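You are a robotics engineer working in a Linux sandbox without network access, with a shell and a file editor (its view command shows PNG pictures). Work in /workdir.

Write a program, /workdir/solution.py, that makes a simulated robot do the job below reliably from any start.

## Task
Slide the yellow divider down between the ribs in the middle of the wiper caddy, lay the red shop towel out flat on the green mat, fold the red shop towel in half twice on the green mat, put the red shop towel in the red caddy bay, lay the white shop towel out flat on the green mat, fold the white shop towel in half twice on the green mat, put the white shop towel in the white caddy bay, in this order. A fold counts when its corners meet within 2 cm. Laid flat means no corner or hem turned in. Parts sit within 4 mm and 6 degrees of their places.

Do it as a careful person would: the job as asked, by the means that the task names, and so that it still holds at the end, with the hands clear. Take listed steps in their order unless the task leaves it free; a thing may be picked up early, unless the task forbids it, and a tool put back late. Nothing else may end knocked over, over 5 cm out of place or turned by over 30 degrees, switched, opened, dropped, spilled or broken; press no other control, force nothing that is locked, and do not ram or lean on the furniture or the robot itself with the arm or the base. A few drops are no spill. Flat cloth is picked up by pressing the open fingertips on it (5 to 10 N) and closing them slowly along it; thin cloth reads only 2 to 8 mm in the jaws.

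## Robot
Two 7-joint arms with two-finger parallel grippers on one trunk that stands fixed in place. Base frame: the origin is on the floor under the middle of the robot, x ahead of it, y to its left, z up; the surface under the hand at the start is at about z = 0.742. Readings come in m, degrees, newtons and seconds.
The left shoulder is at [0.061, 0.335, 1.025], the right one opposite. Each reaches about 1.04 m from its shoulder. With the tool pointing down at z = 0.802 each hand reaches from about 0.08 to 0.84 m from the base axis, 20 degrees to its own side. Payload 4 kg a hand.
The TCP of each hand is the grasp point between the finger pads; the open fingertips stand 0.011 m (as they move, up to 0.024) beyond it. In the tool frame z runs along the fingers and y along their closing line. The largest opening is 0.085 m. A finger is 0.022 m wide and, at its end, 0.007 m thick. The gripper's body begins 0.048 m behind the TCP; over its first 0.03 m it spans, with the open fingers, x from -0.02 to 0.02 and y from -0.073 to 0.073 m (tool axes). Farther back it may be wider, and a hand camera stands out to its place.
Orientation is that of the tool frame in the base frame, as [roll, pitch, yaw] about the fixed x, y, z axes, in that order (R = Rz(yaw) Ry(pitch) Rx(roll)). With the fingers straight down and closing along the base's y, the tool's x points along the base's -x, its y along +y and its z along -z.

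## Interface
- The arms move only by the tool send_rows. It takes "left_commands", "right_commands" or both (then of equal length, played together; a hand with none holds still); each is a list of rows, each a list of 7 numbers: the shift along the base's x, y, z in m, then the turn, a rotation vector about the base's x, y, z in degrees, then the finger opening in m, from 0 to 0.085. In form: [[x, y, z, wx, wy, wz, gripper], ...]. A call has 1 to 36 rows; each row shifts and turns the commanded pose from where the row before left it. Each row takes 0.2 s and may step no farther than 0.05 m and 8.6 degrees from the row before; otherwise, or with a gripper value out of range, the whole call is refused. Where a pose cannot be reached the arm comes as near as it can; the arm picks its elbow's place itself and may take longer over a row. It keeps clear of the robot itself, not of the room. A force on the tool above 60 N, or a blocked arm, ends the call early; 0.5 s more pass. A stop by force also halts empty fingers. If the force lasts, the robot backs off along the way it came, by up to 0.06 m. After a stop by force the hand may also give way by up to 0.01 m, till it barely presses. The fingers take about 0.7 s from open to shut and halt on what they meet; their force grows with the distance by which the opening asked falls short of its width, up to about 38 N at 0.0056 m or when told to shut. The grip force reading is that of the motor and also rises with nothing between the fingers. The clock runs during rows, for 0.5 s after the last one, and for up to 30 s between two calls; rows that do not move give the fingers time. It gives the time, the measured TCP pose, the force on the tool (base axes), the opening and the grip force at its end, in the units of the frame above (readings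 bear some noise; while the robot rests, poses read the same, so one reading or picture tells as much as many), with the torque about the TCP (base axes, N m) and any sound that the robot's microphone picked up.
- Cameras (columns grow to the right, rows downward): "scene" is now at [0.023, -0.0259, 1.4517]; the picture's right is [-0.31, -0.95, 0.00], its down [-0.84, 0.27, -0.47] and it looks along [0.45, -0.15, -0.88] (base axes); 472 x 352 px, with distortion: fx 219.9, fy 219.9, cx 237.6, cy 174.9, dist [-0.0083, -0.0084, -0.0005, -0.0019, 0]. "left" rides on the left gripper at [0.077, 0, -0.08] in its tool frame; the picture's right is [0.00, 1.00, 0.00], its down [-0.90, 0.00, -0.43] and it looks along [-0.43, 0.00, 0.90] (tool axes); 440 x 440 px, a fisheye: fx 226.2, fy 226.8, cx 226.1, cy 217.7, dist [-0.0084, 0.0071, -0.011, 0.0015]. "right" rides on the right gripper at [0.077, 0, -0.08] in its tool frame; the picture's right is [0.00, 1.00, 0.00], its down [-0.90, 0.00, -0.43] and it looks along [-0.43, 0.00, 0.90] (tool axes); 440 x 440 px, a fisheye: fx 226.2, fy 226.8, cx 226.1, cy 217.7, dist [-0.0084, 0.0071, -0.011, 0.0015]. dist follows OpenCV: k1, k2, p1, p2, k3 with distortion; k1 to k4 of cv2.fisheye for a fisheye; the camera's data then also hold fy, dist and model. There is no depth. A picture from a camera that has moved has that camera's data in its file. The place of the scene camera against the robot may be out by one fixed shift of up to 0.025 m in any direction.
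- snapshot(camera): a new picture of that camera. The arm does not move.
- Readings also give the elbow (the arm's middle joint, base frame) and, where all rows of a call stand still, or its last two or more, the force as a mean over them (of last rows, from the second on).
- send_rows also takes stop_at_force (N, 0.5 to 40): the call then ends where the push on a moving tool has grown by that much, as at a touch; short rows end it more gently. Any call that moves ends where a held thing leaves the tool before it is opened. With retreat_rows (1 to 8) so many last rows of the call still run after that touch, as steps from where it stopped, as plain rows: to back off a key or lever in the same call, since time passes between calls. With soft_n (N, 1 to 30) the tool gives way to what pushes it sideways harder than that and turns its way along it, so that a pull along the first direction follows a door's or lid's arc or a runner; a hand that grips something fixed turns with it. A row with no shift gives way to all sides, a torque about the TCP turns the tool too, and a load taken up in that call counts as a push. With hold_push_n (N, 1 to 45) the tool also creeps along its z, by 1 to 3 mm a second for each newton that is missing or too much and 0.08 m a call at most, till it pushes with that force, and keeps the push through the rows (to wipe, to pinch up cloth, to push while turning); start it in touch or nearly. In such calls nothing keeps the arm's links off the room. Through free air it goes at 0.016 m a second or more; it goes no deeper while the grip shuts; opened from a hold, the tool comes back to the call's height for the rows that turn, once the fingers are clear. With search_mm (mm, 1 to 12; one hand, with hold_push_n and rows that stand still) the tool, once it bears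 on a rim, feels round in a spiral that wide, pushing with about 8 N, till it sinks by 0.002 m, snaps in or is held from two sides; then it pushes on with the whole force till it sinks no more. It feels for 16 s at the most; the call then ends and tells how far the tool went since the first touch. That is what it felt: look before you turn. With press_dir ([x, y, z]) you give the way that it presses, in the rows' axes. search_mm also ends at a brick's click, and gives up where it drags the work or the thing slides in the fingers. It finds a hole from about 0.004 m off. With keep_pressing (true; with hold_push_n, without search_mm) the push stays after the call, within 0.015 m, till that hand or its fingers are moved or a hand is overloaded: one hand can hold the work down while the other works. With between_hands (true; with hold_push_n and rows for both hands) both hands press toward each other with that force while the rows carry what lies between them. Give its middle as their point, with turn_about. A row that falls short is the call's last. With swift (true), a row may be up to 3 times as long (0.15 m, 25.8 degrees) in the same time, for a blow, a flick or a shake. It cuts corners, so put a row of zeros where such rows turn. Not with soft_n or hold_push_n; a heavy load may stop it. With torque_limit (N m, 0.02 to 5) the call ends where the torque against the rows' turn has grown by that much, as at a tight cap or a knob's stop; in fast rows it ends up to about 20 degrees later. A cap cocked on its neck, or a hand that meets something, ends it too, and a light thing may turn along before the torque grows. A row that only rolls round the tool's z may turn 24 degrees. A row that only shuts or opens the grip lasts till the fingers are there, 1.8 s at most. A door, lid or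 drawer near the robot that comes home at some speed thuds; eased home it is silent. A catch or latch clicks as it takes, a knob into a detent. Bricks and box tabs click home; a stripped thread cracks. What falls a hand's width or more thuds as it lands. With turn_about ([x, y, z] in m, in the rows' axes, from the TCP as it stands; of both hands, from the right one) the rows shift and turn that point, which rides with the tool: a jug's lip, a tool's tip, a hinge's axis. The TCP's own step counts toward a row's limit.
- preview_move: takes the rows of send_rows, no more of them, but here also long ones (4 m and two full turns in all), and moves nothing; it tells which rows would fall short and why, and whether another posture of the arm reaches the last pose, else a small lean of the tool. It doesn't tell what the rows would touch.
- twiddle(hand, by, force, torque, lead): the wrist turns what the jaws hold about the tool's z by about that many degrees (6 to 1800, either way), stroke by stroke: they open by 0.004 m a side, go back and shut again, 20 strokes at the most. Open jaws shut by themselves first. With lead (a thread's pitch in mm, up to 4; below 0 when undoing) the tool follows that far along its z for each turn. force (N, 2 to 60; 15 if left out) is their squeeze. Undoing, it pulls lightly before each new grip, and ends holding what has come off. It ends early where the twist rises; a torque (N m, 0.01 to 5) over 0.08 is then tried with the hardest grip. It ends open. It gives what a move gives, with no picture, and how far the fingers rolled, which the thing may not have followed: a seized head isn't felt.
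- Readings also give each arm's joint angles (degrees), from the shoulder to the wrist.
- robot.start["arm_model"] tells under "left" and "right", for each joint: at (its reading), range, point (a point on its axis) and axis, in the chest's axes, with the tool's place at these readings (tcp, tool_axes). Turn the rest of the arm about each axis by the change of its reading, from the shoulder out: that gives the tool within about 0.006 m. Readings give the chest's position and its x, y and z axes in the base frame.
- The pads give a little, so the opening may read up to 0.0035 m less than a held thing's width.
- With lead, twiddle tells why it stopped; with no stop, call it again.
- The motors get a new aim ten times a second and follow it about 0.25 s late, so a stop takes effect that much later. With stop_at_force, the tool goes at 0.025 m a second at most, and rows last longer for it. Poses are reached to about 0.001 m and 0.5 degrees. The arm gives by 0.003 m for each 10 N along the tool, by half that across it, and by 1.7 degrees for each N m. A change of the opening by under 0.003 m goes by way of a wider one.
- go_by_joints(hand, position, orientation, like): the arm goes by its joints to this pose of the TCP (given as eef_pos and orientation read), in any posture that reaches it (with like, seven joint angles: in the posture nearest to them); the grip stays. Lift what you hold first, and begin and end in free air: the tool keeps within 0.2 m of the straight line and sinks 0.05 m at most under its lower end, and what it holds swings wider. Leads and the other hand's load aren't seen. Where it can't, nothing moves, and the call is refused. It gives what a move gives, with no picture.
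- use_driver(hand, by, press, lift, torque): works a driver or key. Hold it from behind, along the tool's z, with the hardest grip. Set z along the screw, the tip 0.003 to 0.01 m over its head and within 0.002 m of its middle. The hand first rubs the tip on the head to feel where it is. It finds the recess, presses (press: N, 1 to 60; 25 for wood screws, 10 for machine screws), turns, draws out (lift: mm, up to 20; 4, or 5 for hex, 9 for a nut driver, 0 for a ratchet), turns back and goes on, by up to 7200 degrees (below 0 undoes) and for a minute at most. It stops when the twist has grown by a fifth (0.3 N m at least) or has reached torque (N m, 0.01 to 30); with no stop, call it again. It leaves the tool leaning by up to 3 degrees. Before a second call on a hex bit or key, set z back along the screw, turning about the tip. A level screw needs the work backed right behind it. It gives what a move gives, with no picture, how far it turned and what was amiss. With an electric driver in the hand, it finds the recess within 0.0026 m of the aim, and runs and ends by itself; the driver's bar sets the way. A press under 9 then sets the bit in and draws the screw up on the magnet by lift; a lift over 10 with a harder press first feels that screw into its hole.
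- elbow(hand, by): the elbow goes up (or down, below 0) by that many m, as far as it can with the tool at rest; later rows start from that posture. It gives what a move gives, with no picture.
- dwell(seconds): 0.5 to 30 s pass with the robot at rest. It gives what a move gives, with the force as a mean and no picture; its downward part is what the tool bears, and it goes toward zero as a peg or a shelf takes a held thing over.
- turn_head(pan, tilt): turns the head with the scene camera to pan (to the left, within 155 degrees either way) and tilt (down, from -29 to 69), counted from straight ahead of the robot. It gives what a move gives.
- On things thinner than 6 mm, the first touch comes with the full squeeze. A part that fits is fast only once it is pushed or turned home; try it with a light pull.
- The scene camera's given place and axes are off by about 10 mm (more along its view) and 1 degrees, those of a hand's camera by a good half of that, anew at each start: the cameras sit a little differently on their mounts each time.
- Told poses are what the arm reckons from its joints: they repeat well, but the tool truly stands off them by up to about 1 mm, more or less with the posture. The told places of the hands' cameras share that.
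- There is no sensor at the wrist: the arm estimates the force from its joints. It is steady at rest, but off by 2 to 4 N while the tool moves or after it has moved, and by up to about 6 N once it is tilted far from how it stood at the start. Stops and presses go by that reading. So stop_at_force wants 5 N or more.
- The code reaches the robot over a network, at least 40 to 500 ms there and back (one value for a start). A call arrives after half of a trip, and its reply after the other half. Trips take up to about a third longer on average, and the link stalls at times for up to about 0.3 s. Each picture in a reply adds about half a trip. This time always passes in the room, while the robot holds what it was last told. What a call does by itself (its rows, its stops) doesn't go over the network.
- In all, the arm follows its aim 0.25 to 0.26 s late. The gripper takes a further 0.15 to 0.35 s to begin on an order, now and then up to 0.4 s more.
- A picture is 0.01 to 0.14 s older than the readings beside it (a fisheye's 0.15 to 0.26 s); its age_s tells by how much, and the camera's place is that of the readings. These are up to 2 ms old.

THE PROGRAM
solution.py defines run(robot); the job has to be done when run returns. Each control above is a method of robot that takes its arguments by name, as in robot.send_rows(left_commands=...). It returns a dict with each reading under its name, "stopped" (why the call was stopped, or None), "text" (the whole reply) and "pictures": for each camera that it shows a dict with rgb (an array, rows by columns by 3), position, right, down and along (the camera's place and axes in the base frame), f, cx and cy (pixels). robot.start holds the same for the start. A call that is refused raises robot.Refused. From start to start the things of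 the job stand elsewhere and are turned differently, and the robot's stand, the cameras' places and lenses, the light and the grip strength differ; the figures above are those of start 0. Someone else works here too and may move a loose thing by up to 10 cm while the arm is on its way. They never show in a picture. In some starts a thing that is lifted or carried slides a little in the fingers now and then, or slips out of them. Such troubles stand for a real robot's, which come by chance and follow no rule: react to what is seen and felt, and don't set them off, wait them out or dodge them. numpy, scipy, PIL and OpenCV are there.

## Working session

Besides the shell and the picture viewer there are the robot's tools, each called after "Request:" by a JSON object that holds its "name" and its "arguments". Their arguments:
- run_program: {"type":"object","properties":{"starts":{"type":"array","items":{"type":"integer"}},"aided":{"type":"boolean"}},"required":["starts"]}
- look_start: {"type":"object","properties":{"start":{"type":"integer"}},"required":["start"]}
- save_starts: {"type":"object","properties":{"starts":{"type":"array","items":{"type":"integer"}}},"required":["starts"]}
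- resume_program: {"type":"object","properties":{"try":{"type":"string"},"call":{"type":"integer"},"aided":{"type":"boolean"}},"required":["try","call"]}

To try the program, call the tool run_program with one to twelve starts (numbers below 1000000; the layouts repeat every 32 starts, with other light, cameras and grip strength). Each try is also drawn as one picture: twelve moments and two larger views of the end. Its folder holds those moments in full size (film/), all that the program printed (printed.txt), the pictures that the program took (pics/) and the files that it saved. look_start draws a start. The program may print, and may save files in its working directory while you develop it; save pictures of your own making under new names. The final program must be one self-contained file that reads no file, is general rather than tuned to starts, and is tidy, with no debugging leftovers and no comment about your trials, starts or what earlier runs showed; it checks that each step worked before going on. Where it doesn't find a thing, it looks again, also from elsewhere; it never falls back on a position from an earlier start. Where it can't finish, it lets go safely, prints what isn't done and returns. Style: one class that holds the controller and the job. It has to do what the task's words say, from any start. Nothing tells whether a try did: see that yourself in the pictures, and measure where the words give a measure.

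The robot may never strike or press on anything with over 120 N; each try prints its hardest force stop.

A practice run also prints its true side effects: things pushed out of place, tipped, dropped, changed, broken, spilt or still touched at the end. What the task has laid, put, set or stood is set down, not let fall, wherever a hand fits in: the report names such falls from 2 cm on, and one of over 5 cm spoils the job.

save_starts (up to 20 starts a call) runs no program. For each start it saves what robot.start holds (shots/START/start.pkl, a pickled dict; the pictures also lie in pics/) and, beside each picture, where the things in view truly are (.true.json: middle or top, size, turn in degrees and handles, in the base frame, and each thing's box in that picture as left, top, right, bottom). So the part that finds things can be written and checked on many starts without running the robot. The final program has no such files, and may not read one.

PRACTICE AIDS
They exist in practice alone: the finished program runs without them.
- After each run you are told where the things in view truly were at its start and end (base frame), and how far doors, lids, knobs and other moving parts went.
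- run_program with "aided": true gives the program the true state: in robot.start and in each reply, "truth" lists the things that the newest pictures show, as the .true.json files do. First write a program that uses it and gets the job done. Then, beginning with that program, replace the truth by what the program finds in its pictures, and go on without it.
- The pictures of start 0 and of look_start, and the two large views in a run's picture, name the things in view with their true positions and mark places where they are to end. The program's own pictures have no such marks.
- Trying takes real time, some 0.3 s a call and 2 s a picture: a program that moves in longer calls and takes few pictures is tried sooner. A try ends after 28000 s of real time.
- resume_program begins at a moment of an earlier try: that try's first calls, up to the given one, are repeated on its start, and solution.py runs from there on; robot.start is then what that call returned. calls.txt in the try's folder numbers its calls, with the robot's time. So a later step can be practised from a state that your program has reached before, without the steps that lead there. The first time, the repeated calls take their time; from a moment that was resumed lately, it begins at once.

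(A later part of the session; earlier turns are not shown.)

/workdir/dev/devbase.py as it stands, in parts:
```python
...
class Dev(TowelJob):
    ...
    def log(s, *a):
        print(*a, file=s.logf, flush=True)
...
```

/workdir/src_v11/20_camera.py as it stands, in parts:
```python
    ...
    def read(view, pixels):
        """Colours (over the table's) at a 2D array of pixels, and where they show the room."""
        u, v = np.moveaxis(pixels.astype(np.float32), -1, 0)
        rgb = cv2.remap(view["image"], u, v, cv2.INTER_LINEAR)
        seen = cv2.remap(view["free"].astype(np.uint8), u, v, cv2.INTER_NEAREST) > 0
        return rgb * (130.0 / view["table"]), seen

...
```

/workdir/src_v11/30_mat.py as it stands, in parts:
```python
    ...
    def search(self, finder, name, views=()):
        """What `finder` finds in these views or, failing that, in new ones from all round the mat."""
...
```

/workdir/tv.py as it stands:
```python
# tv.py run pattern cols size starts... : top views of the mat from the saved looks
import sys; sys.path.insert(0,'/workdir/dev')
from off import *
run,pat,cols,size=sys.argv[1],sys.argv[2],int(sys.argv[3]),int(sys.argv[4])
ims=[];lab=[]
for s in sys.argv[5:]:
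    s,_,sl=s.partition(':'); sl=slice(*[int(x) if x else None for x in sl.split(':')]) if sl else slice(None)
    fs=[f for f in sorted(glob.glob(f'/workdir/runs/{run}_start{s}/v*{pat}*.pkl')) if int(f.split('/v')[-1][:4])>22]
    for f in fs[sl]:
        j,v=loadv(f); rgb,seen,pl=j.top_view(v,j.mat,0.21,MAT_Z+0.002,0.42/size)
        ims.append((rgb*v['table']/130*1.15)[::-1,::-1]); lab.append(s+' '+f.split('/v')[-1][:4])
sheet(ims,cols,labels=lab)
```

```bash
cd /workdir && cat > dev/f1stat.py <<'E'
import re,glob,sys
for d in sorted(glob.glob('runs/07[0-9]_*')+glob.glob('runs/08[0-9]_*')):
    L=open(d+'/log.txt').read().split('\n'); blk=None
    for l in L:
        if 'PHASE flat' in l: flat=l
        if 'DO fold_once' in l: blk=[]
        if blk is not None: blk.append(l)
        if 'PHASE F1' in l and blk:
            sq=[b for b in blk if 'squeeze<' in b]; th=[b for b in blk if 'take_hold' in b]
            g=re.findall(r'gap=([\d.]+) g=([\d.]+)',sq[-1]) if sq else ''
            m=re.search(r'max (\d+) x (\[.*?\]) y (\[.*?\])',l)
            print(d[5:], 'red' if 'red' in flat else 'white', m.group(1), m.group(2), m.group(3), g, len(sq), len(th)); blk=None
E
python3 dev/f1stat.py
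```

```text
070_start0 red 10 [ 3. -3. -1.  2.] [-148. -148.  143.  152.] [('2.1', '37.7'), ('2.1', '33.8')] 2 0
070_start1 red 8 [-3.  2.  1.  0.] [-150. -150.  146.  153.] [('2.0', '43.5'), ('1.7', '43.9')] 1 0
070_start1 white 5 [ 1.  0.  0. -1.] [-151. -148.  149.  151.] [('2.0', '43.6'), ('2.0', '43.4')] 1 0
070_start14 red 6 [-2. -3.  1.  3.] [-149. -151.  147.  152.] [('2.0', '33.9')] 2 0
070_start14 white 3 [ 1. -1.  0. -1.] [-150. -150.  148.  151.] [('2.0', '33.7'), ('3.2', '4.0')] 1 0
070_start15 red 11 [-2.  4. -6.  2.] [-150. -150.  146.  154.] [('2.0', '40.4'), ('2.0', '39.9')] 1 0
070_start15 white 8 [ 4.  0. -2. -3.] [-152. -145.  147.  151.] [('2.0', '40.2'), ('2.0', '40.1')] 1 0
070_start21 red 11 [ 1.  1. -3.  1.] [-150. -150.  150.  150.] [('2.0', '37.5'), ('2.0', '37.7')] 1 0
070_start23 red 17 [-15.   2.   8.   4.] [-151. -150.  149.  151.] [('2.0', '30.3'), ('4.1', '4.9')] 1 0
070_start3 red 12 [ 1. -2. -1.  1.] [-148. -148.  142.  154.] [('2.0', '44.7'), ('2.0', '44.8')] 1 0
070_start3 red 7 [ 2.  1.  1. -5.] [-151. -148.  152.  148.] [('2.0', '44.7'), ('2.0', '44.6')] 1 0
070_start6 red 6 [ 2.  0. -4.  2.] [-150. -151.  150.  151.] [('4.7', '3.7'), ('2.0', '22.9')] 1 0
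070_start8 red 13 [ 4. -2. -0. -2.] [-144. -152.  142.  154.] [('1.9', '25.4'), ('1.9', '25.9')] 1 0
070_start8 white 4 [ 0. -3.  2.  0.] [-148. -152.  150.  150.] [('1.9', '26.0'), ('1.9', '25.5')] 1 0
071_start1 red 14 [ 8. -1. -9.  3.] [-150. -148.  146.  152.] [('2.0', '43.7'), ('2.0', '43.2')] 1 0
072_start0 red 7 [ 3. -1. -2.  1.] [-147. -150.  146.  151.] [('2.1', '37.7'), ('2.1', '38.9')] 1 0
072_start1 red 21 [ 10.   7.   0. -18.] [-146. -154.  145.  154.] [('2.0', '43.8'), ('2.0', '44.3')] 1 0
072_start14 red 18 [-9.  9.  5. -4.] [-151. -147.  149.  150.] [('2.0', '33.7'), ('2.0', '33.7')] 1 0
072_start15 red 12 [ 3.  0. -2. -2.] [-146. -152.  143.  155.] [('3.2', '4.5'), ('2.0', '40.3')] 1 0
072_start18 red 12 [ 5. -4. -1. -1.] [-146. -152.  144.  155.] [('2.0', '35.1'), ('2.0', '34.5')] 1 0
072_start2 red 11 [ 3. -2. -1. -1.] [-148. -149.  143.  154.] [('3.2', '4.3'), ('2.0', '41.9')] 1 0
072_start21 red 22 [ 6.  4. -8. -2.] [-146. -146.  139.  153.] [('2.0', '38.1'), ('2.0', '38.0')] 1 0
072_start23 red 12 [ 5. -3. -3.  2.] [-147. -147.  142.  153.] [('2.0', '30.8'), ('2.0', '30.8')] 1 0
072_start3 red 12 [ 3.  2. -5.  1.] [-150. -149.  148.  152.] [('2.0', '44.5'), ('2.0', '44.8')] 1 0
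072_start6 red 10 [ 3. -1. -3.  1.] [-150. -148.  149.  150.] [('5.1', '3.8'), ('2.0', '22.9')] 1 0
072_start8 red 6 [-8. -5.  7.  5.] [-148. -152.  148.  153.] [('7.7', '4.4'), ('2.6', '26.0')] 1 0
072_start8 red 24 [  5.   8.   5. -19.] [-146. -152.  148.  152.] [('1.9', '26.0'), ('1.9', '25.7')] 1 0
072_start9 red 8 [ 3. -0. -2. -0.] [-150. -146.  145.  152.] [('1.9', '26.7'), ('1.9', '27.2')] 1 0
073_start1 red 21 [-11  10   8  -7] [-147 -151 143 156] [('9.2', '41.3'), ('2.0', '43.6')] 1 1
074_start1 red 11 [  3   0  -4   0] [-148 -149 144 154] [('2.0', '43.8'), ('1.7', '43.8')] 1 1
075_start1 red 12 [  3  -1  -3   0] [-148 -151 144 155] [('2.0', '43.8'), ('1.7', '43.6')] 1 1
076_start1 red 12 [  4  -0  -4   0] [-148 -150 144 155] [('2.0', '43.8'), ('1.7', '43.6')] 1 1
077_start1 red 11 [  2  -0  -2   0] [-148 -148 144 154] [('2.0', '43.8'), ('2.0', '43.6')] 1 1
079_start1 red 12 [  3  -2  -2   0] [-148 -150 144 154] [('2.0', '43.8'), ('1.7', '43.6')] 1 1
080_start1 red 12 [  3  -1  -3   0] [-148 -151 144 155] [('2.0', '43.8'), ('1.7', '43.6')] 1 1
081_start1 red 12 [  4   0  -4  -2] [-147 -149 143 154] [('2.0', '43.8'), ('2.0', '43.6')] 1 1
082_start1 red 13 [  4   2  -0  -5] [-144 -154 144 154] [('1.7', '43.6'), ('2.0', '43.8')] 1 1
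083_start0 red 16 [  3  -0   3  -5] [-145 -156 143 157] [('3.5', '4.5'), ('2.1', '37.9')] 1 1
083_start0 white 6 [ -1   4  -1  -2] [-148 -148 148 146] [('2.1', '37.8'), ('2.1', '37.5')] 1 1
083_start1 red 110 [ 44 -50 -52  58] [-147 -149 145 152] [('1.7', '43.4'), ('2.0', '43.5')] 1 1
083_start1 white 5 [  3  -1   0  -3] [-151 -150 152 149] [('2.0', '43.4'), ('1.3', '44.5')] 1 1
083_start14 red 33 [-19  14   9  -5] [-149 -150 148 152] [('2.0', '33.7'), ('2.0', '34.3')] 1 1
083_start15 red 9 [  4  -2  -4   3] [-150 -150 148 152] [('1.5', '39.8'), ('2.0', '40.0')] 1 1
083_start15 white 4 [  3   1  -1  -2] [-150 -150 149 150] [('2.0', '39.9'), ('2.0', '39.2')] 1 1
083_start18 red 23 [  9   4   4 -16] [-145 -154 143 155] [('1.6', '34.9'), ('2.0', '34.7')] 1 1
083_start2 red 31 [  9  11   2 -22] [-140 -159 140 160] [('1.6', '41.7'), ('2.0', '42.1')] 1 1
083_start21 red 24 [  9   6  -1 -14] [-143 -154 139 158] [('2.0', '38.3'), ('2.0', '37.8')] 1 1
083_start23 red 24 [ 10   1   3 -13] [-142 -154 139 157] [('2.0', '30.8'), ('2.0', '30.7')] 1 1
083_start3 red 33 [  4   5   8 -17] [-140 -160 139 161] [('1.6', '44.6'), ('1.6', '44.9')] 1 1
083_start6 red 16 [  6   0  -8   0] [-146 -152 143 156] [('2.0', '22.8'), ('2.0', '22.8')] 1 1
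083_start9 red 46 [-11   4  22 -14] [-138 -160 135 164] [('1.6', '26.7'), ('1.6', '26.8')] 1 1
083_start9 white 12 [  2  -4   2   0] [-156 -146 152 148] [('1.9', '26.8'), ('1.9', '26.6')] 1 1
084_start1 red 14 [-14   0   6   8] [-150 -149 147 152] [('2.0', '43.8'), ('1.7', '43.6')] 1 1
085_start1 red 29 [-21   8   8   4] [-152 -147 149 150] [('2.0', '43.8'), ('2.3', '4.2')] 1 1
```

```bash
cd /workdir && sed -n 1,15p runs/081_start1/log.txt | cut -c1-200; awk '/def line_grasps|def halve|def fold_once/,/^$/' runs/081_start1/solution.py | head -5; awk '/def halve/,/def fold_again/' runs/081_start1/solution.py; grep -n "^FOLD\|^TAUT\|^F1\|^SQUEEZE" runs/081_start1/solution.py runs/084_start1/solution.py
```

```text
[1] shoot right run
   PHASE flat red t 0 sides [302. 294. 292. 300.] diag [426. 414.] z [1. 1. 1. 4.] top 0.75 open 0.99
   DO fold_once t 0
[2] t=181.2 fly<set_on | l16 [0.4936, 0.0605, 0.8273] F=[1.6, 0.4, -1.2] gap=34.0 g=0.2 j7=38 | r16 [0.5097, -0.2074, 0.8276] F=[-0.7, 0.9, 1.2] gap=34.0 g=0.1 j7=54
[3] shoot left still_there
[4] t=183.3 set_on<pinch | l6 [0.4942, 0.0602, 0.7675] F=[-0.8, 0.5, -0.9] gap=34.0 g=0.1 j7=36 | r6 [0.5096, -0.2069, 0.7672] F=[1.5, -0.2, 2.5] gap=34.0 g=0.1 j7=51
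[5] t=188.3 squeeze<pinch | l10 [0.4951, 0.0588, 0.7672] F=[-1.3, 0.1, 7.3] gap=2.0 g=43.8 j7=36 | r10 [0.5103, -0.2064, 0.7672] F=[-0.4, 0.1, 8.5] gap=2.0 g=43.6 j7=50
[6] t=189.4 let_go<take_hold | l2 [0.4939, 0.0598, 0.768] F=[-0.2, -1.3, -0.5] gap=2.0 g=43.4 j7=36 | r2 [0.5094, -0.2067, 0.7712] F=[0.3, 0.9, 1.5] gap=2.0 g=43.3 j7=50
[7] t=194.6 carry<carry | l23 [0.724, 0.0677, 0.9298] F=[0.1, -4.8, 0.5] gap=2.0 g=43.8 j7=63 | r23 [0.7274, -0.2034, 0.9291] F=[-1.1, 4.5, 2.1] gap=2.0 g=44.4 j7=72
[8] t=200.2 carry<carry | l23 [0.4734, 0.066, 0.7725] F=[-0.8, -4.3, 0.2] gap=2.0 g=43.9 j7=-15 | r23 [0.4749, -0.2072, 0.7725] F=[0.7, 3.6, 1.8] gap=2.0 g=43.5 j7=27
[9] t=201.4 let_go<halve | l3 [0.473, 0.0683, 0.7755] F=[-1.4, -1.1, 0.1] gap=20.8 g=0.0 j7=-15 | r3 [0.4738, -0.2079, 0.774] F=[1.2, 0.0, 1.3] gap=20.8 g=0.0 j7=27
[10] t=203.1 let_go<halve | l5 [0.4444, 0.0678, 0.808] F=[-0.3, 0.2, -2.2] gap=20.8 g=0.2 j7=-15 | r5 [0.4458, -0.2077, 0.8081] F=[0.9, -0.7, 0.3] gap=20.8 g=0.0 j7=26
[11] t=204.2 halve<fold_once | l2 [0.4446, 0.068, 0.8784] F=[0.1, 0.1, 0.0] gap=20.8 g=0.1 j7=-0 | r2 [0.4471, -0.2082, 0.8784] F=[1.0, 0.8, 1.1] gap=20.8 g=0.0 j7=25
[12] t=208.4 fly<halve | l12 [0.4509, 0.5488, 1.0125] F=[-2.1, 0.3, -0.4] gap=85.1 g=0.1 j7=120
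[13] t=211.8 fly<look | l6 [0.4509, 0.5488, 1.0124] F=[-0.8, -0.2, -0.9] gap=85.1 g=0.1 j7=120 | r6 [0.5426, -0.1377, 0.9618] F=[0.3, 0.6, 2.0] gap=85.1 g=0.1 j7=64
    def halve(self, lying, crease, along, turn, leans, drop):
        """Lifts the towel by the line between both hands, which has the bearing `lying`, till its halves
        hang together; trails them over the mat so that the line lands at `crease`, bearing `along`."""
        start = np.mean([self.tip_of(self.aim[hand])[:2] for hand in HANDS], axis=0)
        half = np.linalg.norm(self.tip_of(self.aim["left"]) - self.tip_of(self.aim["right"])) / 2 + TAUT
    def halve(self, lying, crease, along, turn, leans, drop):
        """Lifts the towel by the line between both hands, which has the bearing `lying`, till its halves
        hang together; trails them over the mat so that the line lands at `crease`, bearing `along`."""
        start = np.mean([self.tip_of(self.aim[hand])[:2] for hand in HANDS], axis=0)
        half = np.linalg.norm(self.tip_of(self.aim["left"]) - self.tip_of(self.aim["right"])) / 2 + TAUT
        leans = dict(zip(HANDS, leans))

        def poses(middle, line, height, tilt=0.0, gap=0.0):
            return {hand: self.reach(hand, [*(middle + SIDE[hand] * half * self.unit(line)),
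                                            TOUCH_Z + height + 0.0002 * leans[hand]], line + 90 * SIDE[hand] + turn, gap,
                                     tilt * self.unit(line + 90) + SIDE[hand] * leans[hand] * self.unit(line))
                    for hand in HANDS}

        def trailing(behind, *rest):
            return poses(crease - behind * self.unit(along + 90), along, *rest)

        self.carry({**poses(start, lying, 0.04), "step": 0.012}, {**poses(start, lying, drop + 0.015), "step": 0.02},
                   {**trailing(FOLD_DRAG + drop + 0.08, drop + 0.028), "step": 0.025}, {"rows": 3})
        self.carry({**trailing(FOLD_DRAG + drop + 0.01, drop - 0.008), "step": 0.015},
                   {**trailing(FOLD_DRAG + drop / 2, drop / 2 + 0.003, FOLD_TILT / 2), "step": 0.015},
                   {**trailing(FOLD_DRAG + 0.015, 0.025, FOLD_TILT), "step": 0.015},
                   {**trailing(0.015, 0.012 + LAND_UP, FOLD_TILT), "step": 0.012}, {**trailing(0.0, 0.006 + LAND_UP, FOLD_TILT), "step": 0.01})
        self.let_go({**trailing(0.0, 0.009 + LAND_UP, FOLD_TILT, 0.021), "rows": 3, "ramp": True},
                    {**trailing(-0.028, 0.042 + LAND_UP, FOLD_TILT, 0.021), "step": 0.01})
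        self.move(self.raised(HANDS, 0.07))
        self.fly(left=self.parking("left"))
        return crease - (drop - TOWEL_SIDE / 4) * self.unit(along + 90)

    def fold_once(self, colour, outline):
        """Halves the flat towel into a strip that runs from left to right, hems away from the robot."""
        far_left, near_left, near_right, far_right = self.corners_of(outline)
        crease = self.on_mat(np.clip(0.485 - self.mat[0], -0.12, 0.02), np.clip(-0.04 - self.mat[1], -0.02, 0.02))
        share = 0.5 + BARE_HEM / 2 / TOWEL_SIDE
        ends = near_left + share * (far_left - near_left), near_right + share * (far_right - near_right)
        lying, grasps = self.bearing(ends[0] - ends[1]), {}
        for hand, end in zip(HANDS, ends):
            at = end + SIDE[hand] * (self.depth_in(outline, end) - 0.014) * self.unit(lying)
            grasps[hand] = self.touching(hand, at, [lying - 90 + 90 * SIDE[hand]], FOLD_GAP)
        self.pinch(colour, outline, grasps)
        place = self.halve(lying, crease, self.mat[2] + 90, -90.0, (0.0, 0.0), (TOWEL_SIDE - FOLD_GAP) / 2)
        return self.locate_towel(colour, place, 0.3)

    def fold_hanging(self, colour, outline):
        far_left, near_left, near_right, far_right = self.corners_of(outline)
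        crease = self.on_mat(np.clip(0.537 - self.mat[0], -0.08, 0.08), np.clip(-0.11 - self.mat[1], -0.13, 0.045))
        lying = self.nearest_turn(self.bearing(far_left + near_left - far_right - near_right) + 90, 180.0)
        hem = (far_left + far_right) / 2 + F2_OFFSET * self.unit(lying - 90)
        self.scoop("left", colour, outline, hem + 0.135 * self.unit(lying), lying, **CREASE_SCOOP)
        tip = self.tip_of(self.aim["left"])
        self.carry({"left": self.reach("left", [*tip[:2], TOUCH_Z + 0.003], lying - 90, 0.0, F2_LEANS[0] * self.unit(lying))})
        self.scoop("right", colour, outline, hem, lying - 180, **HEM_SCOOP)
        place = self.halve(lying, crease, self.mat[2] + 180, -180.0, F2_LEANS, 0.128)
        return self.locate_towel(colour, place, 0.22)

    def corner_near(self, colour, corner, way):
        rgb, seen, places = self.top_view(self.shoot("right"), corner, 0.06, MAT_Z + 0.002, 0.001)
        cloth = cv2.morphologyEx((self.mask_of(rgb, colour) & seen).astype(np.uint8), cv2.MORPH_OPEN, np.ones((5, 5)))
        if not cloth.any():
            return corner
        axes = np.array([self.unit(way), self.unit(way - 90)])
        points = places[cloth > 0] @ axes.T
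        points = points[points.sum(axis=1) > points.sum(axis=1).max() - 0.025]
        return np.percentile(points, 97, axis=0) @ axes

    def fold_again(self, colour, outline):
runs/081_start1/solution.py:37:FOLD_GAP = 0.034
runs/081_start1/solution.py:38:TAUT = 0.004
runs/081_start1/solution.py:55:FOLD_DRAG = 0.03
runs/081_start1/solution.py:56:FOLD_TILT = 30.0
runs/081_start1/solution.py:61:SQUEEZE_STEP = 0.005
runs/084_start1/solution.py:36:TAUT = 0.004
runs/084_start1/solution.py:42:FOLD_DRAG = 0.03
runs/084_start1/solution.py:43:FOLD_TILT = 30.0
runs/084_start1/solution.py:48:SQUEEZE_STEP = 0.005
```

```bash
cd /workdir && for d in runs/06[0-9]_* runs/070_start{1,8,14,15} runs/082_* runs/083_start{1,6,15}; do echo "== $d"; grep -h -E "PHASE (F2|taken|lifted|hung|in|stowed)" $d/log.txt | cut -c10-120 | head -7; done; cat dev/seq.py | head -30; cat dev/raw.py
```

```text
== runs/060_start2
F2 max 17 head [-14. -13.  -9.  -2.] out [-10.  -7.  -6.  -1.] z [ 1.  2. 17.  8.] top 0.765 open 0.27 gap 85.1
taken max 7 head [-32. -33. -26. -28.] out [-26. -24. -24. -24.] z [0. 1. 1. 1.] top 0.769 open 0.25 gap 85.1 2
== runs/061_start2
F2 max 17 head [-14. -13.  -9.  -2.] out [-10.  -7.  -6.  -1.] z [ 1.  2. 17.  8.] top 0.765 open 0.27 gap 85.1
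taken max 7 head [-31. -31. -30. -29.] out [-25. -23. -28. -30.] z [0. 1. 1. 1.] top 0.766 open 0.25 gap 85.1 2
F2 max 14 head [-20. -18. -10. -11.] out [-14.  -9.  -6.  -9.] z [1. 1. 6. 1.] top 0.765 open 0.27 gap 85.1 85.
taken max 17 head [-23. -26. -24. -10.] out [-22. -25. -21. -24.] z [ 0.  1. 11.  1.] top 0.769 open 0.24 gap 8
lifted max 37 head [  0.  -5. -10.   9.] out [  0. -25.  -8. -22.] z [ 1. 13. 36. 16.] top 0.8 open 0.24 gap 85
hung max 209 head [  0.  -4. -16.   6.] out [  0. -62. -45. -60.] z [ 54. 236. 257. 237.] top 1.017 open 0.15 g
in max 99 head [ 0. 44. 71. 91.] out [  0. -72. -30. -38.] z [ 3.  2. 11.  5.] top 0.8 open 0.23 gap 85.1 2.3
== runs/062_start2
F2 max 14 head [-10.  -8.  -0.  -1.] out [-8. -3.  0. -3.] z [1. 1. 6. 1.] top 0.765 open 0.27 gap 85.1 85.1
taken max 36 head [-7. -3. -9. -2.] out [ -8.  -5. -16. -34.] z [ 1.  1. 22. 23.] top 0.775 open 0.25 gap 85.1 
lifted max 60 head [ 0.  4. -2.  4.] out [  0.   2. -14. -26.] z [ 1.  1. 51. 54.] top 0.8 open 0.25 gap 85.1 2
hung max 222 head [  0. -11. -24. -33.] out [  0. -18. -23. -33.] z [  3.   6. 220. 220.] top 0.968 open 0.13 g
in max 89 head [  0. -28.  51.  41.] out [  0. -30. -64. -74.] z [ 8.  2. 24. 25.] top 0.805 open 0.24 gap 85.1
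stowed max 107 head [  0. -29.  71.  65.] out [  0. -29. -67. -76.] z [ 8.  2. 12.  8.] top 0.802 open 0.26 gap
== runs/063_start2
F2 max 14 head [-10.  -8.  -0.  -1.] out [-8. -3. -0. -3.] z [1. 1. 6. 1.] top 0.765 open 0.27 gap 85.1 85.1
taken max 13 head [-5. -2.  4.  4.] out [-12.  -7.  -4.  -5.] z [1. 1. 7. 2.] top 0.767 open 0.23 gap 85.1 2.9
lifted max 8 head [ 0. -1.  4.  5.] out [0. 2. 4. 4.] z [1. 1. 7. 2.] top 0.801 open 0.22 gap 85.1 2.9
hung max 28 head [ 0. -1. 10.  1.] out [  0. -16.   5.   0.] z [28. 34. 49. 31.] top 0.921 open 0.08 gap 85.1 2
in max 18 head [ 0. -0. -6.  8.] out [  0. -18.  -6.  -6.] z [ 3.  3. 13.  6.] top 0.774 open 0.24 gap 85.1 2.9
stowed max 18 head [ 0. -0. -6.  8.] out [  0. -18.  -5.  -5.] z [ 3.  3. 12.  7.] top 0.769 open 0.26 gap 85.1
== runs/064_start2
F2 max 17 head [-14. -13.  -9.  -2.] out [-10.  -7.  -6.  -1.] z [ 1.  2. 17.  8.] top 0.765 open 0.27 gap 85.1
taken max 20 head [-12. -12. -15. -13.] out [-13. -13. -15. -13.] z [ 0.  1. 20. 19.] top 0.769 open 0.25 gap 8
lifted max 56 head [  0.  -9. -14. -11.] out [  0.  -7. -11. -10.] z [ 1. 35. 54. 53.] top 0.799 open 0.25 gap 
hung max 280 head [  0. -11. -20. -18.] out [  0. -69. -78. -77.] z [  8. 262. 276. 277.] top 1.019 open 0.12 g
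in max 85 head [ 0.  9. 46. 48.] out [  0. -47.  23.  25.] z [ 3.  3. 28. 27.] top 0.808 open 0.23 gap 85.1 2.0
stowed max 88 head [ 0.  9. 48. 48.] out [  0. -48.  22.  30.] z [ 3.  3. 22. 17.] top 0.805 open 0.24 gap 85.1
== runs/065_start2
F2 max 17 head [-14. -13.  -9.  -2.] out [-10.  -7.  -6.  -1.] z [ 1.  2. 17.  8.] top 0.765 open 0.27 gap 85.1
taken max 18 head [-18. -19. -22. -10.] out [-11. -10. -15.  -4.] z [ 1.  1. 15.  8.] top 0.781 open 0.23 gap 8
lifted max 19 head [ 0. -2. -4.  8.] out [ 0. -1. -6.  5.] z [ 1.  2. 15.  5.] top 0.817 open 0.19 gap 85.1 2.9
hung max 51 head [ 0. 14. 25. 21.] out [  0.  -9. -27. -19.] z [124. 137. 159. 136.] top 1.036 open 0.11 gap 85
in max 27 head [ 0. -7.  7. 13.] out [  0.  -2. -15. -20.] z [ 3.  3. 15.  5.] top 0.794 open 0.2 gap 85.1 2.9
stowed max 29 head [ 0. -7.  9. 15.] out [  0.  -1. -15. -19.] z [ 3.  3. 15.  6.] top 0.787 open 0.22 gap 85.1
== runs/066_start2
== runs/067_start2
F2 max 14 head [-10.  -8.  -0.  -1.] out [-8. -3. -0. -3.] z [1. 1. 6. 1.] top 0.765 open 0.27 gap 85.1 85.1
taken max 23 head [-17. -19. -11.  -6.] out [-11.  -7.   3.   9.] z [1. 1. 9. 1.] top 0.768 open 0.24 gap 85.1 
lifted max 22 head [ 0. -9. -6.  3.] out [ 0.  0. -4. 15.] z [ 1.  1. 10.  3.] top 0.782 open 0.26 gap 85.1 1.6
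hung max 238 head [  0. 184.  45.  85.] out [ 0.  3. 29. 10.] z [ 19.   3. 195.  22.] top 0.987 open 0.24 gap 8
in max 192 head [  0. 192. 141.  90.] out [  0.   6. 110.  15.] z [3. 3. 2. 3.] top 0.791 open 0.33 gap 85.1 1.
stowed max 193 head [  0. 192. 154.  90.] out [  0.   6. 117.  14.] z [3. 3. 3. 3.] top 0.792 open 0.34 gap 85.
== runs/068_start2
F2 max 47 head [-39. -40. -43. -56.] out [ 12.   8. -35. -10.] z [1. 4. 1. 1.] top 0.775 open 0.25 gap 85.1 85.
== runs/069_start2
F2 max 16 head [-56. -56. -55. -67.] out [ -9.  -9. -10. -19.] z [2. 7. 1. 1.] top 0.77 open 0.24 gap 85.1 84.8
== runs/070_start1
F2 max 11 x [-5.  3. -1.  4.] y [ 2. -4. -0.  2.] z [2. 2. 7. 4.] at [589.  22.] top 0.784 open 0.27 gap 85.1 8
taken max 10 x [-6.  3. -1.  3.] y [ 2. -3. -2.  4.] z [2. 2. 7. 4.] at [584.  27.] top 0.781 open 0.24 gap 85.
lifted max 40 x [  1.   6. -15.   9.] y [ -6. -16.  16.   5.] z [33. 35. 47. 29.] at [597. -31.] top 0.927 open
hung max 38 x [  0.   4. -13.   9.] y [ -6. -13.  19.   0.] z [30. 33. 43. 26.] at [ 695. -286.] top 0.924 open
in max 18 x [-0. -2. -6.  8.] y [ 0.  1. -6.  5.] z [ 4.  3. 10.  5.] at [ 702. -350.] top 0.774 open 0.24 gap 
stowed max 18 x [-1. -2. -5.  8.] y [ 0.  1. -6.  5.] z [ 4.  3. 10.  5.] at [ 702. -350.] top 0.774 open 0.24 
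F2 max 120 x [-45.  53.  35. -42.] y [ 32. -36. -20.  24.] z [1. 1. 1. 4.] at [553.  38.] top 0.772 open 0.31 g
== runs/070_start8
F2 max 19 x [-4. -6.  4.  6.] y [  6.   2. -12.   4.] z [2. 1. 6. 2.] at [583. -14.] top 0.765 open 0.27 gap 85
taken max 19 x [-4. -5.  4.  5.] y [  6.   1. -11.   4.] z [2. 1. 6. 2.] at [581.  -9.] top 0.774 open 0.24 gap
lifted max 46 x [-5. -8.  6.  7.] y [-3. -6. 10. -0.] z [17. 13. 54. 32.] at [562. -55.] top 0.933 open 0.09 ga
hung max 45 x [-4. -8.  8.  4.] y [-2. -5.  9. -3.] z [16. 12. 52. 31.] at [ 768. -368.] top 0.932 open 0.09 ga
in max 32 x [-6. -9.  7.  9.] y [  8.  10. -16.  -2.] z [17. 17.  8. 12.] at [ 777. -436.] top 0.783 open 0.25 
stowed max 31 x [-6. -9.  6.  8.] y [  8.   9. -16.  -2.] z [17. 17.  8. 11.] at [ 777. -436.] top 0.769 open 0
F2 max 41 x [-11.  13.  17. -19.] y [ 2. -6. -8. 12.] z [2. 1. 1. 6.] at [580.  -3.] top 0.768 open 0.29 gap 85
== runs/070_start14
F2 max 35 x [-14. -15.  11.  19.] y [ 2. -4.  0.  2.] z [2. 1. 4. 1.] at [589.  24.] top 0.767 open 0.27 gap 85
taken max 34 x [-14. -15.  10.  18.] y [ 1. -5.  0.  4.] z [2. 1. 4. 1.] at [578.  34.] top 0.772 open 0.23 gap
lifted max 43 x [  6.   2. -14.   6.] y [-18. -21.  19.  20.] z [28. 28. 30. 26.] at [578. -22.] top 0.921 open
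hung max 35 x [  3.  -0. -12.  10.] y [-14. -17.  14.  16.] z [29. 28. 28. 25.] at [ 723. -176.] top 0.921 open
in max 24 x [  0.   2. -13.  10.] y [-1. -3.  2.  3.] z [ 4.  3. 10.  5.] at [ 733. -243.] top 0.777 open 0.24 
stowed max 24 x [  0.   3. -13.  10.] y [-2. -3.  2.  3.] z [ 4.  3. 10.  5.] at [ 733. -243.] top 0.771 open 0
F2 max 57 x [-10.  18.  20. -28.] y [  2. -13. -10.  21.] z [ 8.  1.  1. 10.] at [578.  29.] top 0.77 open 0.29
== runs/070_start15
F2 max 35 x [ -9. -14.   4.  20.] y [ 2. -5. -0.  4.] z [2. 1. 6. 1.] at [591.  24.] top 0.775 open 0.26 gap 85
taken max 36 x [-10. -16.   6.  20.] y [ 2. -4. -2.  4.] z [2. 1. 5. 1.] at [592.  28.] top 0.776 open 0.24 gap
lifted max 35 x [-4. -6. -6. 16.] y [ -5. -16.  16.   4.] z [32. 32. 45. 31.] at [598. -36.] top 0.922 open 0.1
hung max 32 x [-2. -5. -6. 14.] y [ -2. -12.  16.  -1.] z [32. 31. 46. 30.] at [ 735. -328.] top 0.923 open 0.0
in max 22 x [-4. -6. -4. 14.] y [ 2.  2. -8.  4.] z [4. 3. 8. 3.] at [ 741. -398.] top 0.776 open 0.24 gap 85.3
stowed max 21 x [-4. -6. -4. 14.] y [ 2.  1. -7.  3.] z [4. 3. 8. 3.] at [ 741. -397.] top 0.775 open 0.25 gap 
F2 max 102 x [-26.  30.  44. -48.] y [ 18. -21. -19.  22.] z [7. 1. 1. 1.] at [528.  40.] top 0.78 open 0.3 gap
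== runs/082_start1
F2h max 11 x [ -5  -1   4   2] y [ -2  -3  -0   6] z [  2   2   7   3] at [595  19] top 0.765 0.28 gap 85.1 84.
== runs/083_start1
taken max 169 x [ 36 -33 -82  79] y [-34 -66  76  24] z [ 12  27   8   1] at [570 -50] top 0.784 0.32 gap 84.8 
lifted max 205 x [ 29 -35 -36  43] y [-25 -32  74 -16] z [163 176   1  47] at [518 -38] top 0.925 0.18 gap 84.8
hung max 204 x [ 24 -84 -19  79] y [-52 -50 108  -6] z [165  54  48  14] at [607 -260] top 0.926 0.24 gap 84.8 
in max 207 x [ 42 -70 -62  90] y [-122   5  58  58] z [  3   3  -1   2] at [594 -380] top 0.802 0.37 gap 84.8 2
stowed max 205 x [ 43 -71 -62  90] y [-119   4  57  57] z [  3   3  -1   3] at [595 -379] top 0.802 0.38 gap 84
F2 max 18 x [ -2  -9   7   3] y [  0  -7   2   5] z [  1   1   3   3] at [589  21] top 0.769 0.28 gap 84.8 85.1
== runs/083_start6
F2 max 37 x [-15  -8   7  17] y [  8 -13  -9  14] z [  1   1   4   1] at [578   9] top 0.781 0.27 gap 85.0 84.6
taken max 37 x [-16  -8   7  16] y [  8 -14  -8  14] z [  1   1   5   1] at [574  14] top 0.785 0.24 gap 85.0 1
lifted max 36 x [  4 -10 -11  17] y [ -7 -14  14   6] z [ 42  44  62  40] at [584 -21] top 0.94 0.1 gap 85.0 9.
hung max 36 x [  4 -12 -10  18] y [ -8 -13  14   8] z [ 42  44  63  42] at [794 -154] top 0.939 0.1 gap 85.0 9.
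in max 31 x [ -1  -2 -11  14] y [  5  -4  -9   8] z [  3   3   8   3] at [797 -266] top 0.786 0.24 gap 85.0 9.7
stowed max 31 x [ -1  -2 -11  14] y [  5  -4  -9   8] z [  3   3   8   3] at [797 -265] top 0.786 0.26 gap 85.0
== runs/083_start15
F2 max 20 x [  1  -1  -1   2] y [  3  -2 -11   9] z [  2   1   5   2] at [599  20] top 0.761 0.27 gap 85.3 85.3
taken max 22 x [  0  -1   0   0] y [  4  -1 -12  10] z [  1   1   5   2] at [591  38] top 0.762 0.26 gap 85.3 1
lifted max 83 x [ -5   2   9  -5] y [ 14 -51   8  29] z [  1  22  45   1] at [595 -28] top 0.918 0.12 gap 85.3 
hung max 177 x [-56  52  68 -64] y [ 53 -68 -48  64] z [  1  13  43   1] at [680 -274] top 0.916 0.16 gap 85.3 
in max 167 x [-59  51  62 -54] y [ 28 -29 -59  59] z [ -1   3   6  25] at [703 -375] top 0.8 0.33 gap 85.3 1.5
stowed max 168 x [-59  51  63 -55] y [ 29 -30 -59  59] z [ -1   3   5  25] at [703 -375] top 0.8 0.34 gap 85.3 
F2 max 175 x [-55  -2  95 -39] y [ -3 -47 -31  81] z [  1   1   1  -1] at [571  -7] top 0.805 0.32 gap 85.3 84.
# seq.py cols half run:from:to ... : top views of every look with the step that came before
import sys,re; sys.path.insert(0,'/workdir/dev')
from tv import *
cols=int(sys.argv[1]); half=float(sys.argv[2]); ims=[];lab=[]
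for spec in sys.argv[3:]:
    r,a,b=spec.split(':'); d='/workdir/runs/'+r; last=None; did=''
    for l in open(d+'/log.txt'):
        m=re.match(r'\[(\d+)\] shoot',l)
        if m: last=int(m[1])
        if l.startswith('   DO '): did=l.split()[1][:9]
        if 'TROUBLE' in l: did+='!'
        if 'TRUTH seen' in l and int(a)<=last<=int(b):
            ims.append(tv(glob.glob(f'{d}/v{last:04d}_*')[0],half,1440//cols,l.split()[2])[0]); lab.append(f"{r.split('start')[1]}:{last} {did}")
sheet(ims,cols,labels=lab)
# raw.py COLS SIZE files... : the raw pictures side by side
import pickle,sys,numpy as np,cv2
from PIL import Image
cols,size=int(sys.argv[1]),int(sys.argv[2]); ims=[]
for f in sys.argv[3:]:
    v=pickle.load(open(f,'rb')); im=cv2.resize(np.ascontiguousarray(v['rgb']),(size,size),interpolation=cv2.INTER_AREA if size<440 else cv2.INTER_CUBIC)
    cv2.putText(im,f.split('start')[-1][:24],(5,15),0,0.5,(255,255,0),1); ims.append(im)
while len(ims)%cols: ims.append(ims[0]*0)
Image.fromarray(np.vstack([np.hstack(ims[i:i+cols]) for i in range(0,len(ims),cols)])).save('/workdir/pics/m.png')
```

```bash
cd /workdir && cat src/20_camera.py | sed -n 1,153p; cat dev/devbase.py dev/which.py dev/ed.py
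```

```text
    # ------------------------------------------------------------------ cameras

    def shoot(self, camera):
        return self.view_of(camera, self.robot.snapshot(camera=camera)["pictures"][camera])

    def view_of(self, camera, picture):
        """A picture with its camera's place, the pixels that show the room, and their tints."""
        view = dict(picture, camera=camera,
                    axes=np.array([picture["right"], picture["down"], picture["along"]], float))
        rgb = cv2.GaussianBlur(np.asarray(picture["rgb"], np.float32), (0, 0), 0.7)
        rows, columns = np.indices(rgb.shape[:2])
        free = np.ones(rgb.shape[:2], bool)
        if camera != "scene":
            aside, gap = np.abs(columns - picture["cx"]), self.gap(camera)
            free = (rows < 243) | ((aside < max(1300 * gap - 50, 600 * gap - 8)) & (rows < 345))
            free |= (aside > 48 + 950 * gap) & (rows < 285)
            free &= np.hypot(columns - picture["cx"], rows - picture["cy"]) < 240
        free[:2], free[-2:], free[:, :2], free[:, -2:] = False, False, False, False
        view["image"], view["free"] = rgb, free
        view["table"] = self.table_colour(view)
        return view

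    @staticmethod
    def tint(rgb):
        logs = np.log(np.maximum(rgb, 0.0) + 3.0)
        return logs[..., [0, 2]] - logs[..., [1]]

    def table_colour(self, view):
        """The table top's colour in this picture, the reference for all other colours."""
        rgb = view["image"][view["free"] & (view["image"][..., 1] > 50)]
        tints, centre = self.tint(rgb), TABLE_TINT
        for radius in (0.2, 0.12, 0.08):
            near = np.linalg.norm(tints - centre, axis=1) < radius
            if near.sum() < 200:
                return 130.0 * np.exp([centre[0], 0.0, centre[1]])
            centre = np.median(tints[near], axis=0)
        return np.median(rgb[near], axis=0)

    def placed(self, view, error=None):
        """The camera's place and axes, with the error of its mount taken out."""
        if error is None:
            error = self.mount_error.get(view["camera"], np.zeros(6))
        return (view["position"] + error[:3] @ view["axes"],
                Rotation.from_rotvec(error[3:]).as_matrix() @ view["axes"])

    def project(self, view, points):
        position, axes = self.placed(view)
        x, y, z = np.moveaxis((np.asarray(points, float) - position) @ axes.T, -1, 0)
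        k = view["dist"]
        if view["model"] == "fisheye":
            radius = np.hypot(x, y) + 1e-12
            angle = np.arctan2(radius, z)
            scale = angle * np.polyval([k[3], k[2], k[1], k[0], 1.0], angle ** 2) / radius
        else:
            z = np.maximum(z, 1e-6)
            scale = np.polyval([k[1], k[0], 1.0], np.minimum((x * x + y * y) / z ** 2, 2.5)) / z
        return np.stack([view["cx"] + view["f"] * x * scale, view["cy"] + view["fy"] * y * scale], -1)

    def rays(self, view, pixels, error=None):
        """The place of a hand's camera and the directions in which it sees these pixels."""
        position, axes = self.placed(view, error)
        offset = (np.asarray(pixels, float) - [view["cx"], view["cy"]]) / [view["f"], view["fy"]]
        radius = np.linalg.norm(offset, axis=-1, keepdims=True) + 1e-12
        angle, k = radius, view["dist"]
        for _ in range(5):
            angle = radius / np.polyval([k[3], k[2], k[1], k[0], 1.0], angle ** 2)
        return position, np.concatenate([offset / radius * np.sin(angle), np.cos(angle)], -1) @ axes

    def on_level(self, view, pixels, z, error=None):
        position, directions = self.rays(view, pixels, error)
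        return position[:2] + directions[..., :2] * (z - position[2]) / directions[..., 2:]

    @staticmethod
    def read(view, pixels):
        """Colours (over the table's) at a 2D array of pixels, and where they show the room."""
        u, v = np.moveaxis(pixels.astype(np.float32), -1, 0)
        rgb = cv2.remap(view["image"], u, v, cv2.INTER_LINEAR)
        seen = cv2.remap(view["free"].astype(np.uint8), u, v, cv2.INTER_NEAREST) > 0
        return rgb * (130.0 / view["table"]), seen

    def sample(self, view, points):
        return self.read(view, self.project(view, points))

    def top_view(self, view, centre, half, z, cell):
        """The picture as a map of the level z: its colours, what is seen, and the cells' places."""
        steps = np.arange(-half, half, cell)
        places = np.stack(np.meshgrid(centre[0] + steps, centre[1] + steps, indexing="ij"), -1)
        rgb, seen = self.sample(view, np.dstack([places, np.full(places.shape[:2], z)]))
        return rgb, seen, places

    def mask_of(self, rgb, colour):
        tints = self.tint(rgb)
        nearest = np.argmin([np.linalg.norm(tints - tint, axis=-1) for _, tint in TINTS], axis=0)
        return np.array([name == colour for name, _ in TINTS])[nearest] & (rgb.max(axis=-1) > 40)

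    @staticmethod
    def patches(mask, least=1):
        """The connected parts of a mask with their holes filled, the largest first."""
        contours, _ = cv2.findContours(mask.astype(np.uint8), cv2.RETR_EXTERNAL, cv2.CHAIN_APPROX_NONE)
        contours = sorted((c for c in contours if cv2.contourArea(c) >= least),
                          key=cv2.contourArea, reverse=True)
        return [cv2.drawContours(np.zeros(mask.shape, np.uint8), [c], -1, 1, -1) > 0 for c in contours]

    def box_of(self, points, near_turn=0.0):
        """Middle, size and turn of the least rectangle round the points, turned about as given."""
        _, _, turn = cv2.minAreaRect(np.asarray(points, np.float32) * 1000)
        turn = self.nearest_turn(turn, near_turn, 90.0)
        axes = np.array([self.unit(turn), self.unit(turn + 90)])
        low, high = (points @ axes.T).min(axis=0), (points @ axes.T).max(axis=0)
        return (low + high) / 2 @ axes, high - low, turn

    def sharpen(self, view, pixels, across):
        """Moves pixels along `across` onto the edge there. Gives those that lie on a clear edge,
        and the colours beyond it."""
        across = across / (np.linalg.norm(across, axis=1, keepdims=True) + 1e-12)
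        offsets = np.linspace(-4.0, 4.0, 33)
        rgb, seen = self.read(view, pixels[:, None] + offsets[:, None] * across[:, None])
        near, far = rgb[:, :4].mean(axis=1), rgb[:, -4:].mean(axis=1)
        contrast = np.linalg.norm(far - near, axis=1)
        clear = seen.all(axis=1) & (contrast > 25)
        share = np.einsum("ijk,ik->ij", rgb - near[:, None], far - near)[clear] / contrast[clear, None] ** 2
        crossing = [np.interp(0.5, np.maximum.accumulate(row), offsets) for row in share]
        return pixels[clear] + np.reshape(crossing, (-1, 1)) * across[clear], far[clear]

    def border(self, view, mask, every=1):
        """The pixels on the outer border of a mask of the picture, and the colours beyond them."""
        contours, _ = cv2.findContours(mask.astype(np.uint8), cv2.RETR_EXTERNAL, cv2.CHAIN_APPROX_NONE)
        pixels = [contour[::every, 0] for contour in contours if len(contour) > 12]
        if not pixels:
            return np.zeros((0, 2)), np.zeros((0, 3))
        u, v = np.vstack(pixels).T
        down, right = np.gradient(cv2.GaussianBlur(mask.astype(np.float32), (0, 0), 2.0))
        return self.sharpen(view, np.stack([u, v], -1).astype(float), -np.stack([right[v, u], down[v, u]], -1))

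    def coloured(self, view, colour):
        """The mask of the picture's pixels that have this colour."""
        return self.mask_of(view["image"] * (130.0 / view["table"]), colour) & view["free"]

    def outside_box(self, points, box, size):
        """How far level points lie outside a rectangle (x, y, turn); below 0 inside it."""
        axes = np.array([self.unit(box[2]), self.unit(box[2] + 90)])
        return (np.abs((points - box[:2]) @ axes.T) - np.asarray(size) / 2).max(axis=-1)

    def looking_at(self, hand, target, height, yaw=None):
        """The pose whose camera stands `height` above the mat's level, over the target."""
        yaw = 90.0 * SIDE[hand] if yaw is None else yaw
        at = np.asarray(target[:2]) + (0.077 - 0.03 * height) * self.unit(yaw)
        return self.reach(hand, [*at, MAT_Z + height - 0.08], yaw, OPEN, pivot=height - 0.08)

    def look(self, hand, pose):
        self.fly(settle=2, **{hand: pose, OTHER[hand]: self.parking(OTHER[hand])})
        return self.shoot(hand)



import time, traceback, pickle
np.set_printoptions(precision=4, suppress=True, linewidth=220)


class Spy:
    """Counts and logs the robot's calls."""
    def __init__(s, robot, log):
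        s._r = robot; s._log = log; s.n = 0; s.start = robot.start; s.Refused = robot.Refused; s.truth = {}; s.t = 0
        s.see(robot.start)
    def see(s, r):
        for t in r.get('truth', []) or []:
            s.truth[t['name']] = t
    def __getattr__(s, name):
        f = getattr(s._r, name)
        def call(**kw):
            r = f(**kw); s.n += 1; s.see(r); s.t = r.get('t', s.t)
            if name != 'snapshot' and 't' in r:
                import inspect
                who = [x.function for x in inspect.stack(0)[1:7] if x.function not in ('attempt', 'move', 'call')][:2]
                out = f"[{s.n}] t={r['t']} {'<'.join(who)}"
                for h in HANDS:
                    if h + '_commands' in kw or kw.get('hand') == h:
                        out += f" | {h[0]}{len(kw.get(h + '_commands', []))} {r[h+'_eef_pos']} F={r[h+'_wrist_force']} gap={r[h+'_finger_gap']*1000:.1f} g={r[h+'_grasp_force']} j7={r[h+'_joint angles'][6]:.0f}"
                extra = [l for l in r['text'].split('\n') if not l.startswith(('t:', 'left_', 'right_', 'chest', 'head', 'left joints allow', 'right joints allow', 'stops so far'))]
                s._log(out, *(['!!'] + extra if extra else []))
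            return r
        return call


class Dev(TowelJob):
    def __init__(s, robot):
        s.logf = open('log.txt', 'w')
        spy = Spy(robot, s.log)
        if 'left_eef_pos' not in robot.start:
            spy.start = spy.dwell(seconds=0.5)
        super().__init__(spy)
        s.shots = 0
    def log(s, *a):
        print(*a, file=s.logf, flush=True)
    def resume(s):
        for h in HANDS:
            g = 0.0 if s.now[h + '_grasp_force'] > 6 else min(OPEN, s.gap(h))
            s.aim[h] = s.measured(h, SIDE[h] * (145 - s.now[h + '_joint angles'][6]), g)
    def shoot(s, camera):
        v = super().shoot(camera)
        s.keep(v)
        return v
    def keep(s, v):
        import inspect
        who = inspect.stack(0)[2].function
        if who in ('_phase', 'state'): who += '_' + inspect.stack(0)[2].frame.f_locals['tag'].replace(' ', '')
        if who == 'look' and inspect.stack(0)[4].function == 'close_look': who += '_' + inspect.stack(0)[4].frame.f_locals['tag']
        if who == 'look' and inspect.stack(0)[3].function == 'stow': who += '_stowed'
        d = {k: x for k, x in v.items() if k not in ('image', 'free')}
        d.update(truth=dict(s.robot.truth), mount=dict(s.mount_error), mat=s.mat, caddy=s.caddy, gaps={h: s.gap(h) for h in HANDS}, aim={h: s.aim[h].copy() for h in HANDS}, now={k: x for k, x in s.now.items() if k not in ('pictures', 'truth', 'text')}, who=who)
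        pickle.dump(d, open(f'v{s.robot.n:04d}_{v["camera"]}_{who}.pkl', 'wb'))
        s.log(f'[{s.robot.n}] shoot', v['camera'], who)
    def locate_towel(s, colour, *a):
        o = super().locate_towel(colour, *a); s.tw(colour, 'seen'); return o
    def T(s, name):
        return s.robot.truth.get(name)
    def tw(s, name, tag=''):
        t = s.T(name + ' shop towel')
        if t:
            s.log('   TRUTH', tag, name, t['own_corners'], 'open', t['lies_open'], 'top', t['top_z'])
            return np.array(t['own_corners'])


def trace(*names):
    for name in names:
        def make(name):
            base = getattr(TowelJob, name)
            def wrapped(s, *a, **k):
                r = base(s, *a, **k)
                def short(x):
                    if isinstance(x, Rotation): return str(np.round(x.as_euler('xyz', degrees=True), 2))
                    if isinstance(x, (tuple, list)): return '(' + ', '.join(short(y) for y in x) + ')'
                    if isinstance(x, dict): return '{..}'
                    if isinstance(x, np.ndarray) and x.size > 24: return f'<{x.shape}>'
                    if isinstance(x, float): return f'{x:.4f}'
                    return str(x).replace('\n', '')
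                s.log(f'   >> {name}{short(a)} = {short(r)}')
                return r
            return wrapped
        setattr(Dev, name, make(name))
STARTS = {0: [0.4483, 0.1056, 1.0644], 1: [0.4152, 0.1977, 1.0816], 2: [0.4117, 0.2041, 1.0783], 3: [0.4648, 0.2818, 1.075], 4: [0.4865, 0.2421, 1.0557], 5: [0.5036, 0.203, 0.9941], 6: [0.4649, 0.2811, 1.0601], 7: [0.4351, 0.15, 1.0672], 8: [0.5326, 0.1048, 1.007], 9: [0.505, 0.2755, 1.0309], 10: [0.507, 0.1956, 1.0284], 11: [0.4424, 0.1254, 1.0382], 12: [0.4249, 0.1749, 1.0634], 13: [0.4826, 0.2495, 1.0455], 14: [0.5162, 0.3409, 0.9929], 15: [0.5327, 0.1052, 1.0098], 16: [0.4899, 0.2349, 1.0527], 17: [0.422, 0.1827, 1.0804], 18: [0.5272, 0.1305, 0.9813], 19: [0.4273, 0.169, 1.0799], 20: [0.4764, 0.2627, 1.0024], 21: [0.5089, 0.1896, 0.9987], 22: [0.4901, 0.2345, 1.0525], 23: [0.3744, 0.0352, 1.012], 24: [0.5093, 0.1885, 1.0417], 25: [0.5026, 0.2041, 1.0075], 26: [0.4301, 0.1629, 1.0677], 27: [0.4487, 0.1005, 1.0349], 28: [0.5146, 0.1744, 1.0076], 29: [0.4425, 0.1242, 1.0508], 30: [0.4855, 0.2443, 1.05], 31: [0.469, 0.2756, 1.0458]}
def which(robot):
    p = np.array(robot.start['left_eef_pos'])
    return min(STARTS, key=lambda k: np.linalg.norm(p - STARTS[k]))
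def sub(path, old, new):
    path='/workdir/src/'+path if not path.startswith('/') else path
    s=open(path).read(); assert s.count(old)==1, (path, old, s.count(old)); open(path,'w').write(s.replace(old,new))
def cut(path, start, end, new):
    path='/workdir/src/'+path if not path.startswith('/') else path
    s=open(path).read(); a=s.index(start); b=s.index(end,a) if end else len(s); open(path,'w').write(s[:a]+new+s[b:])
```

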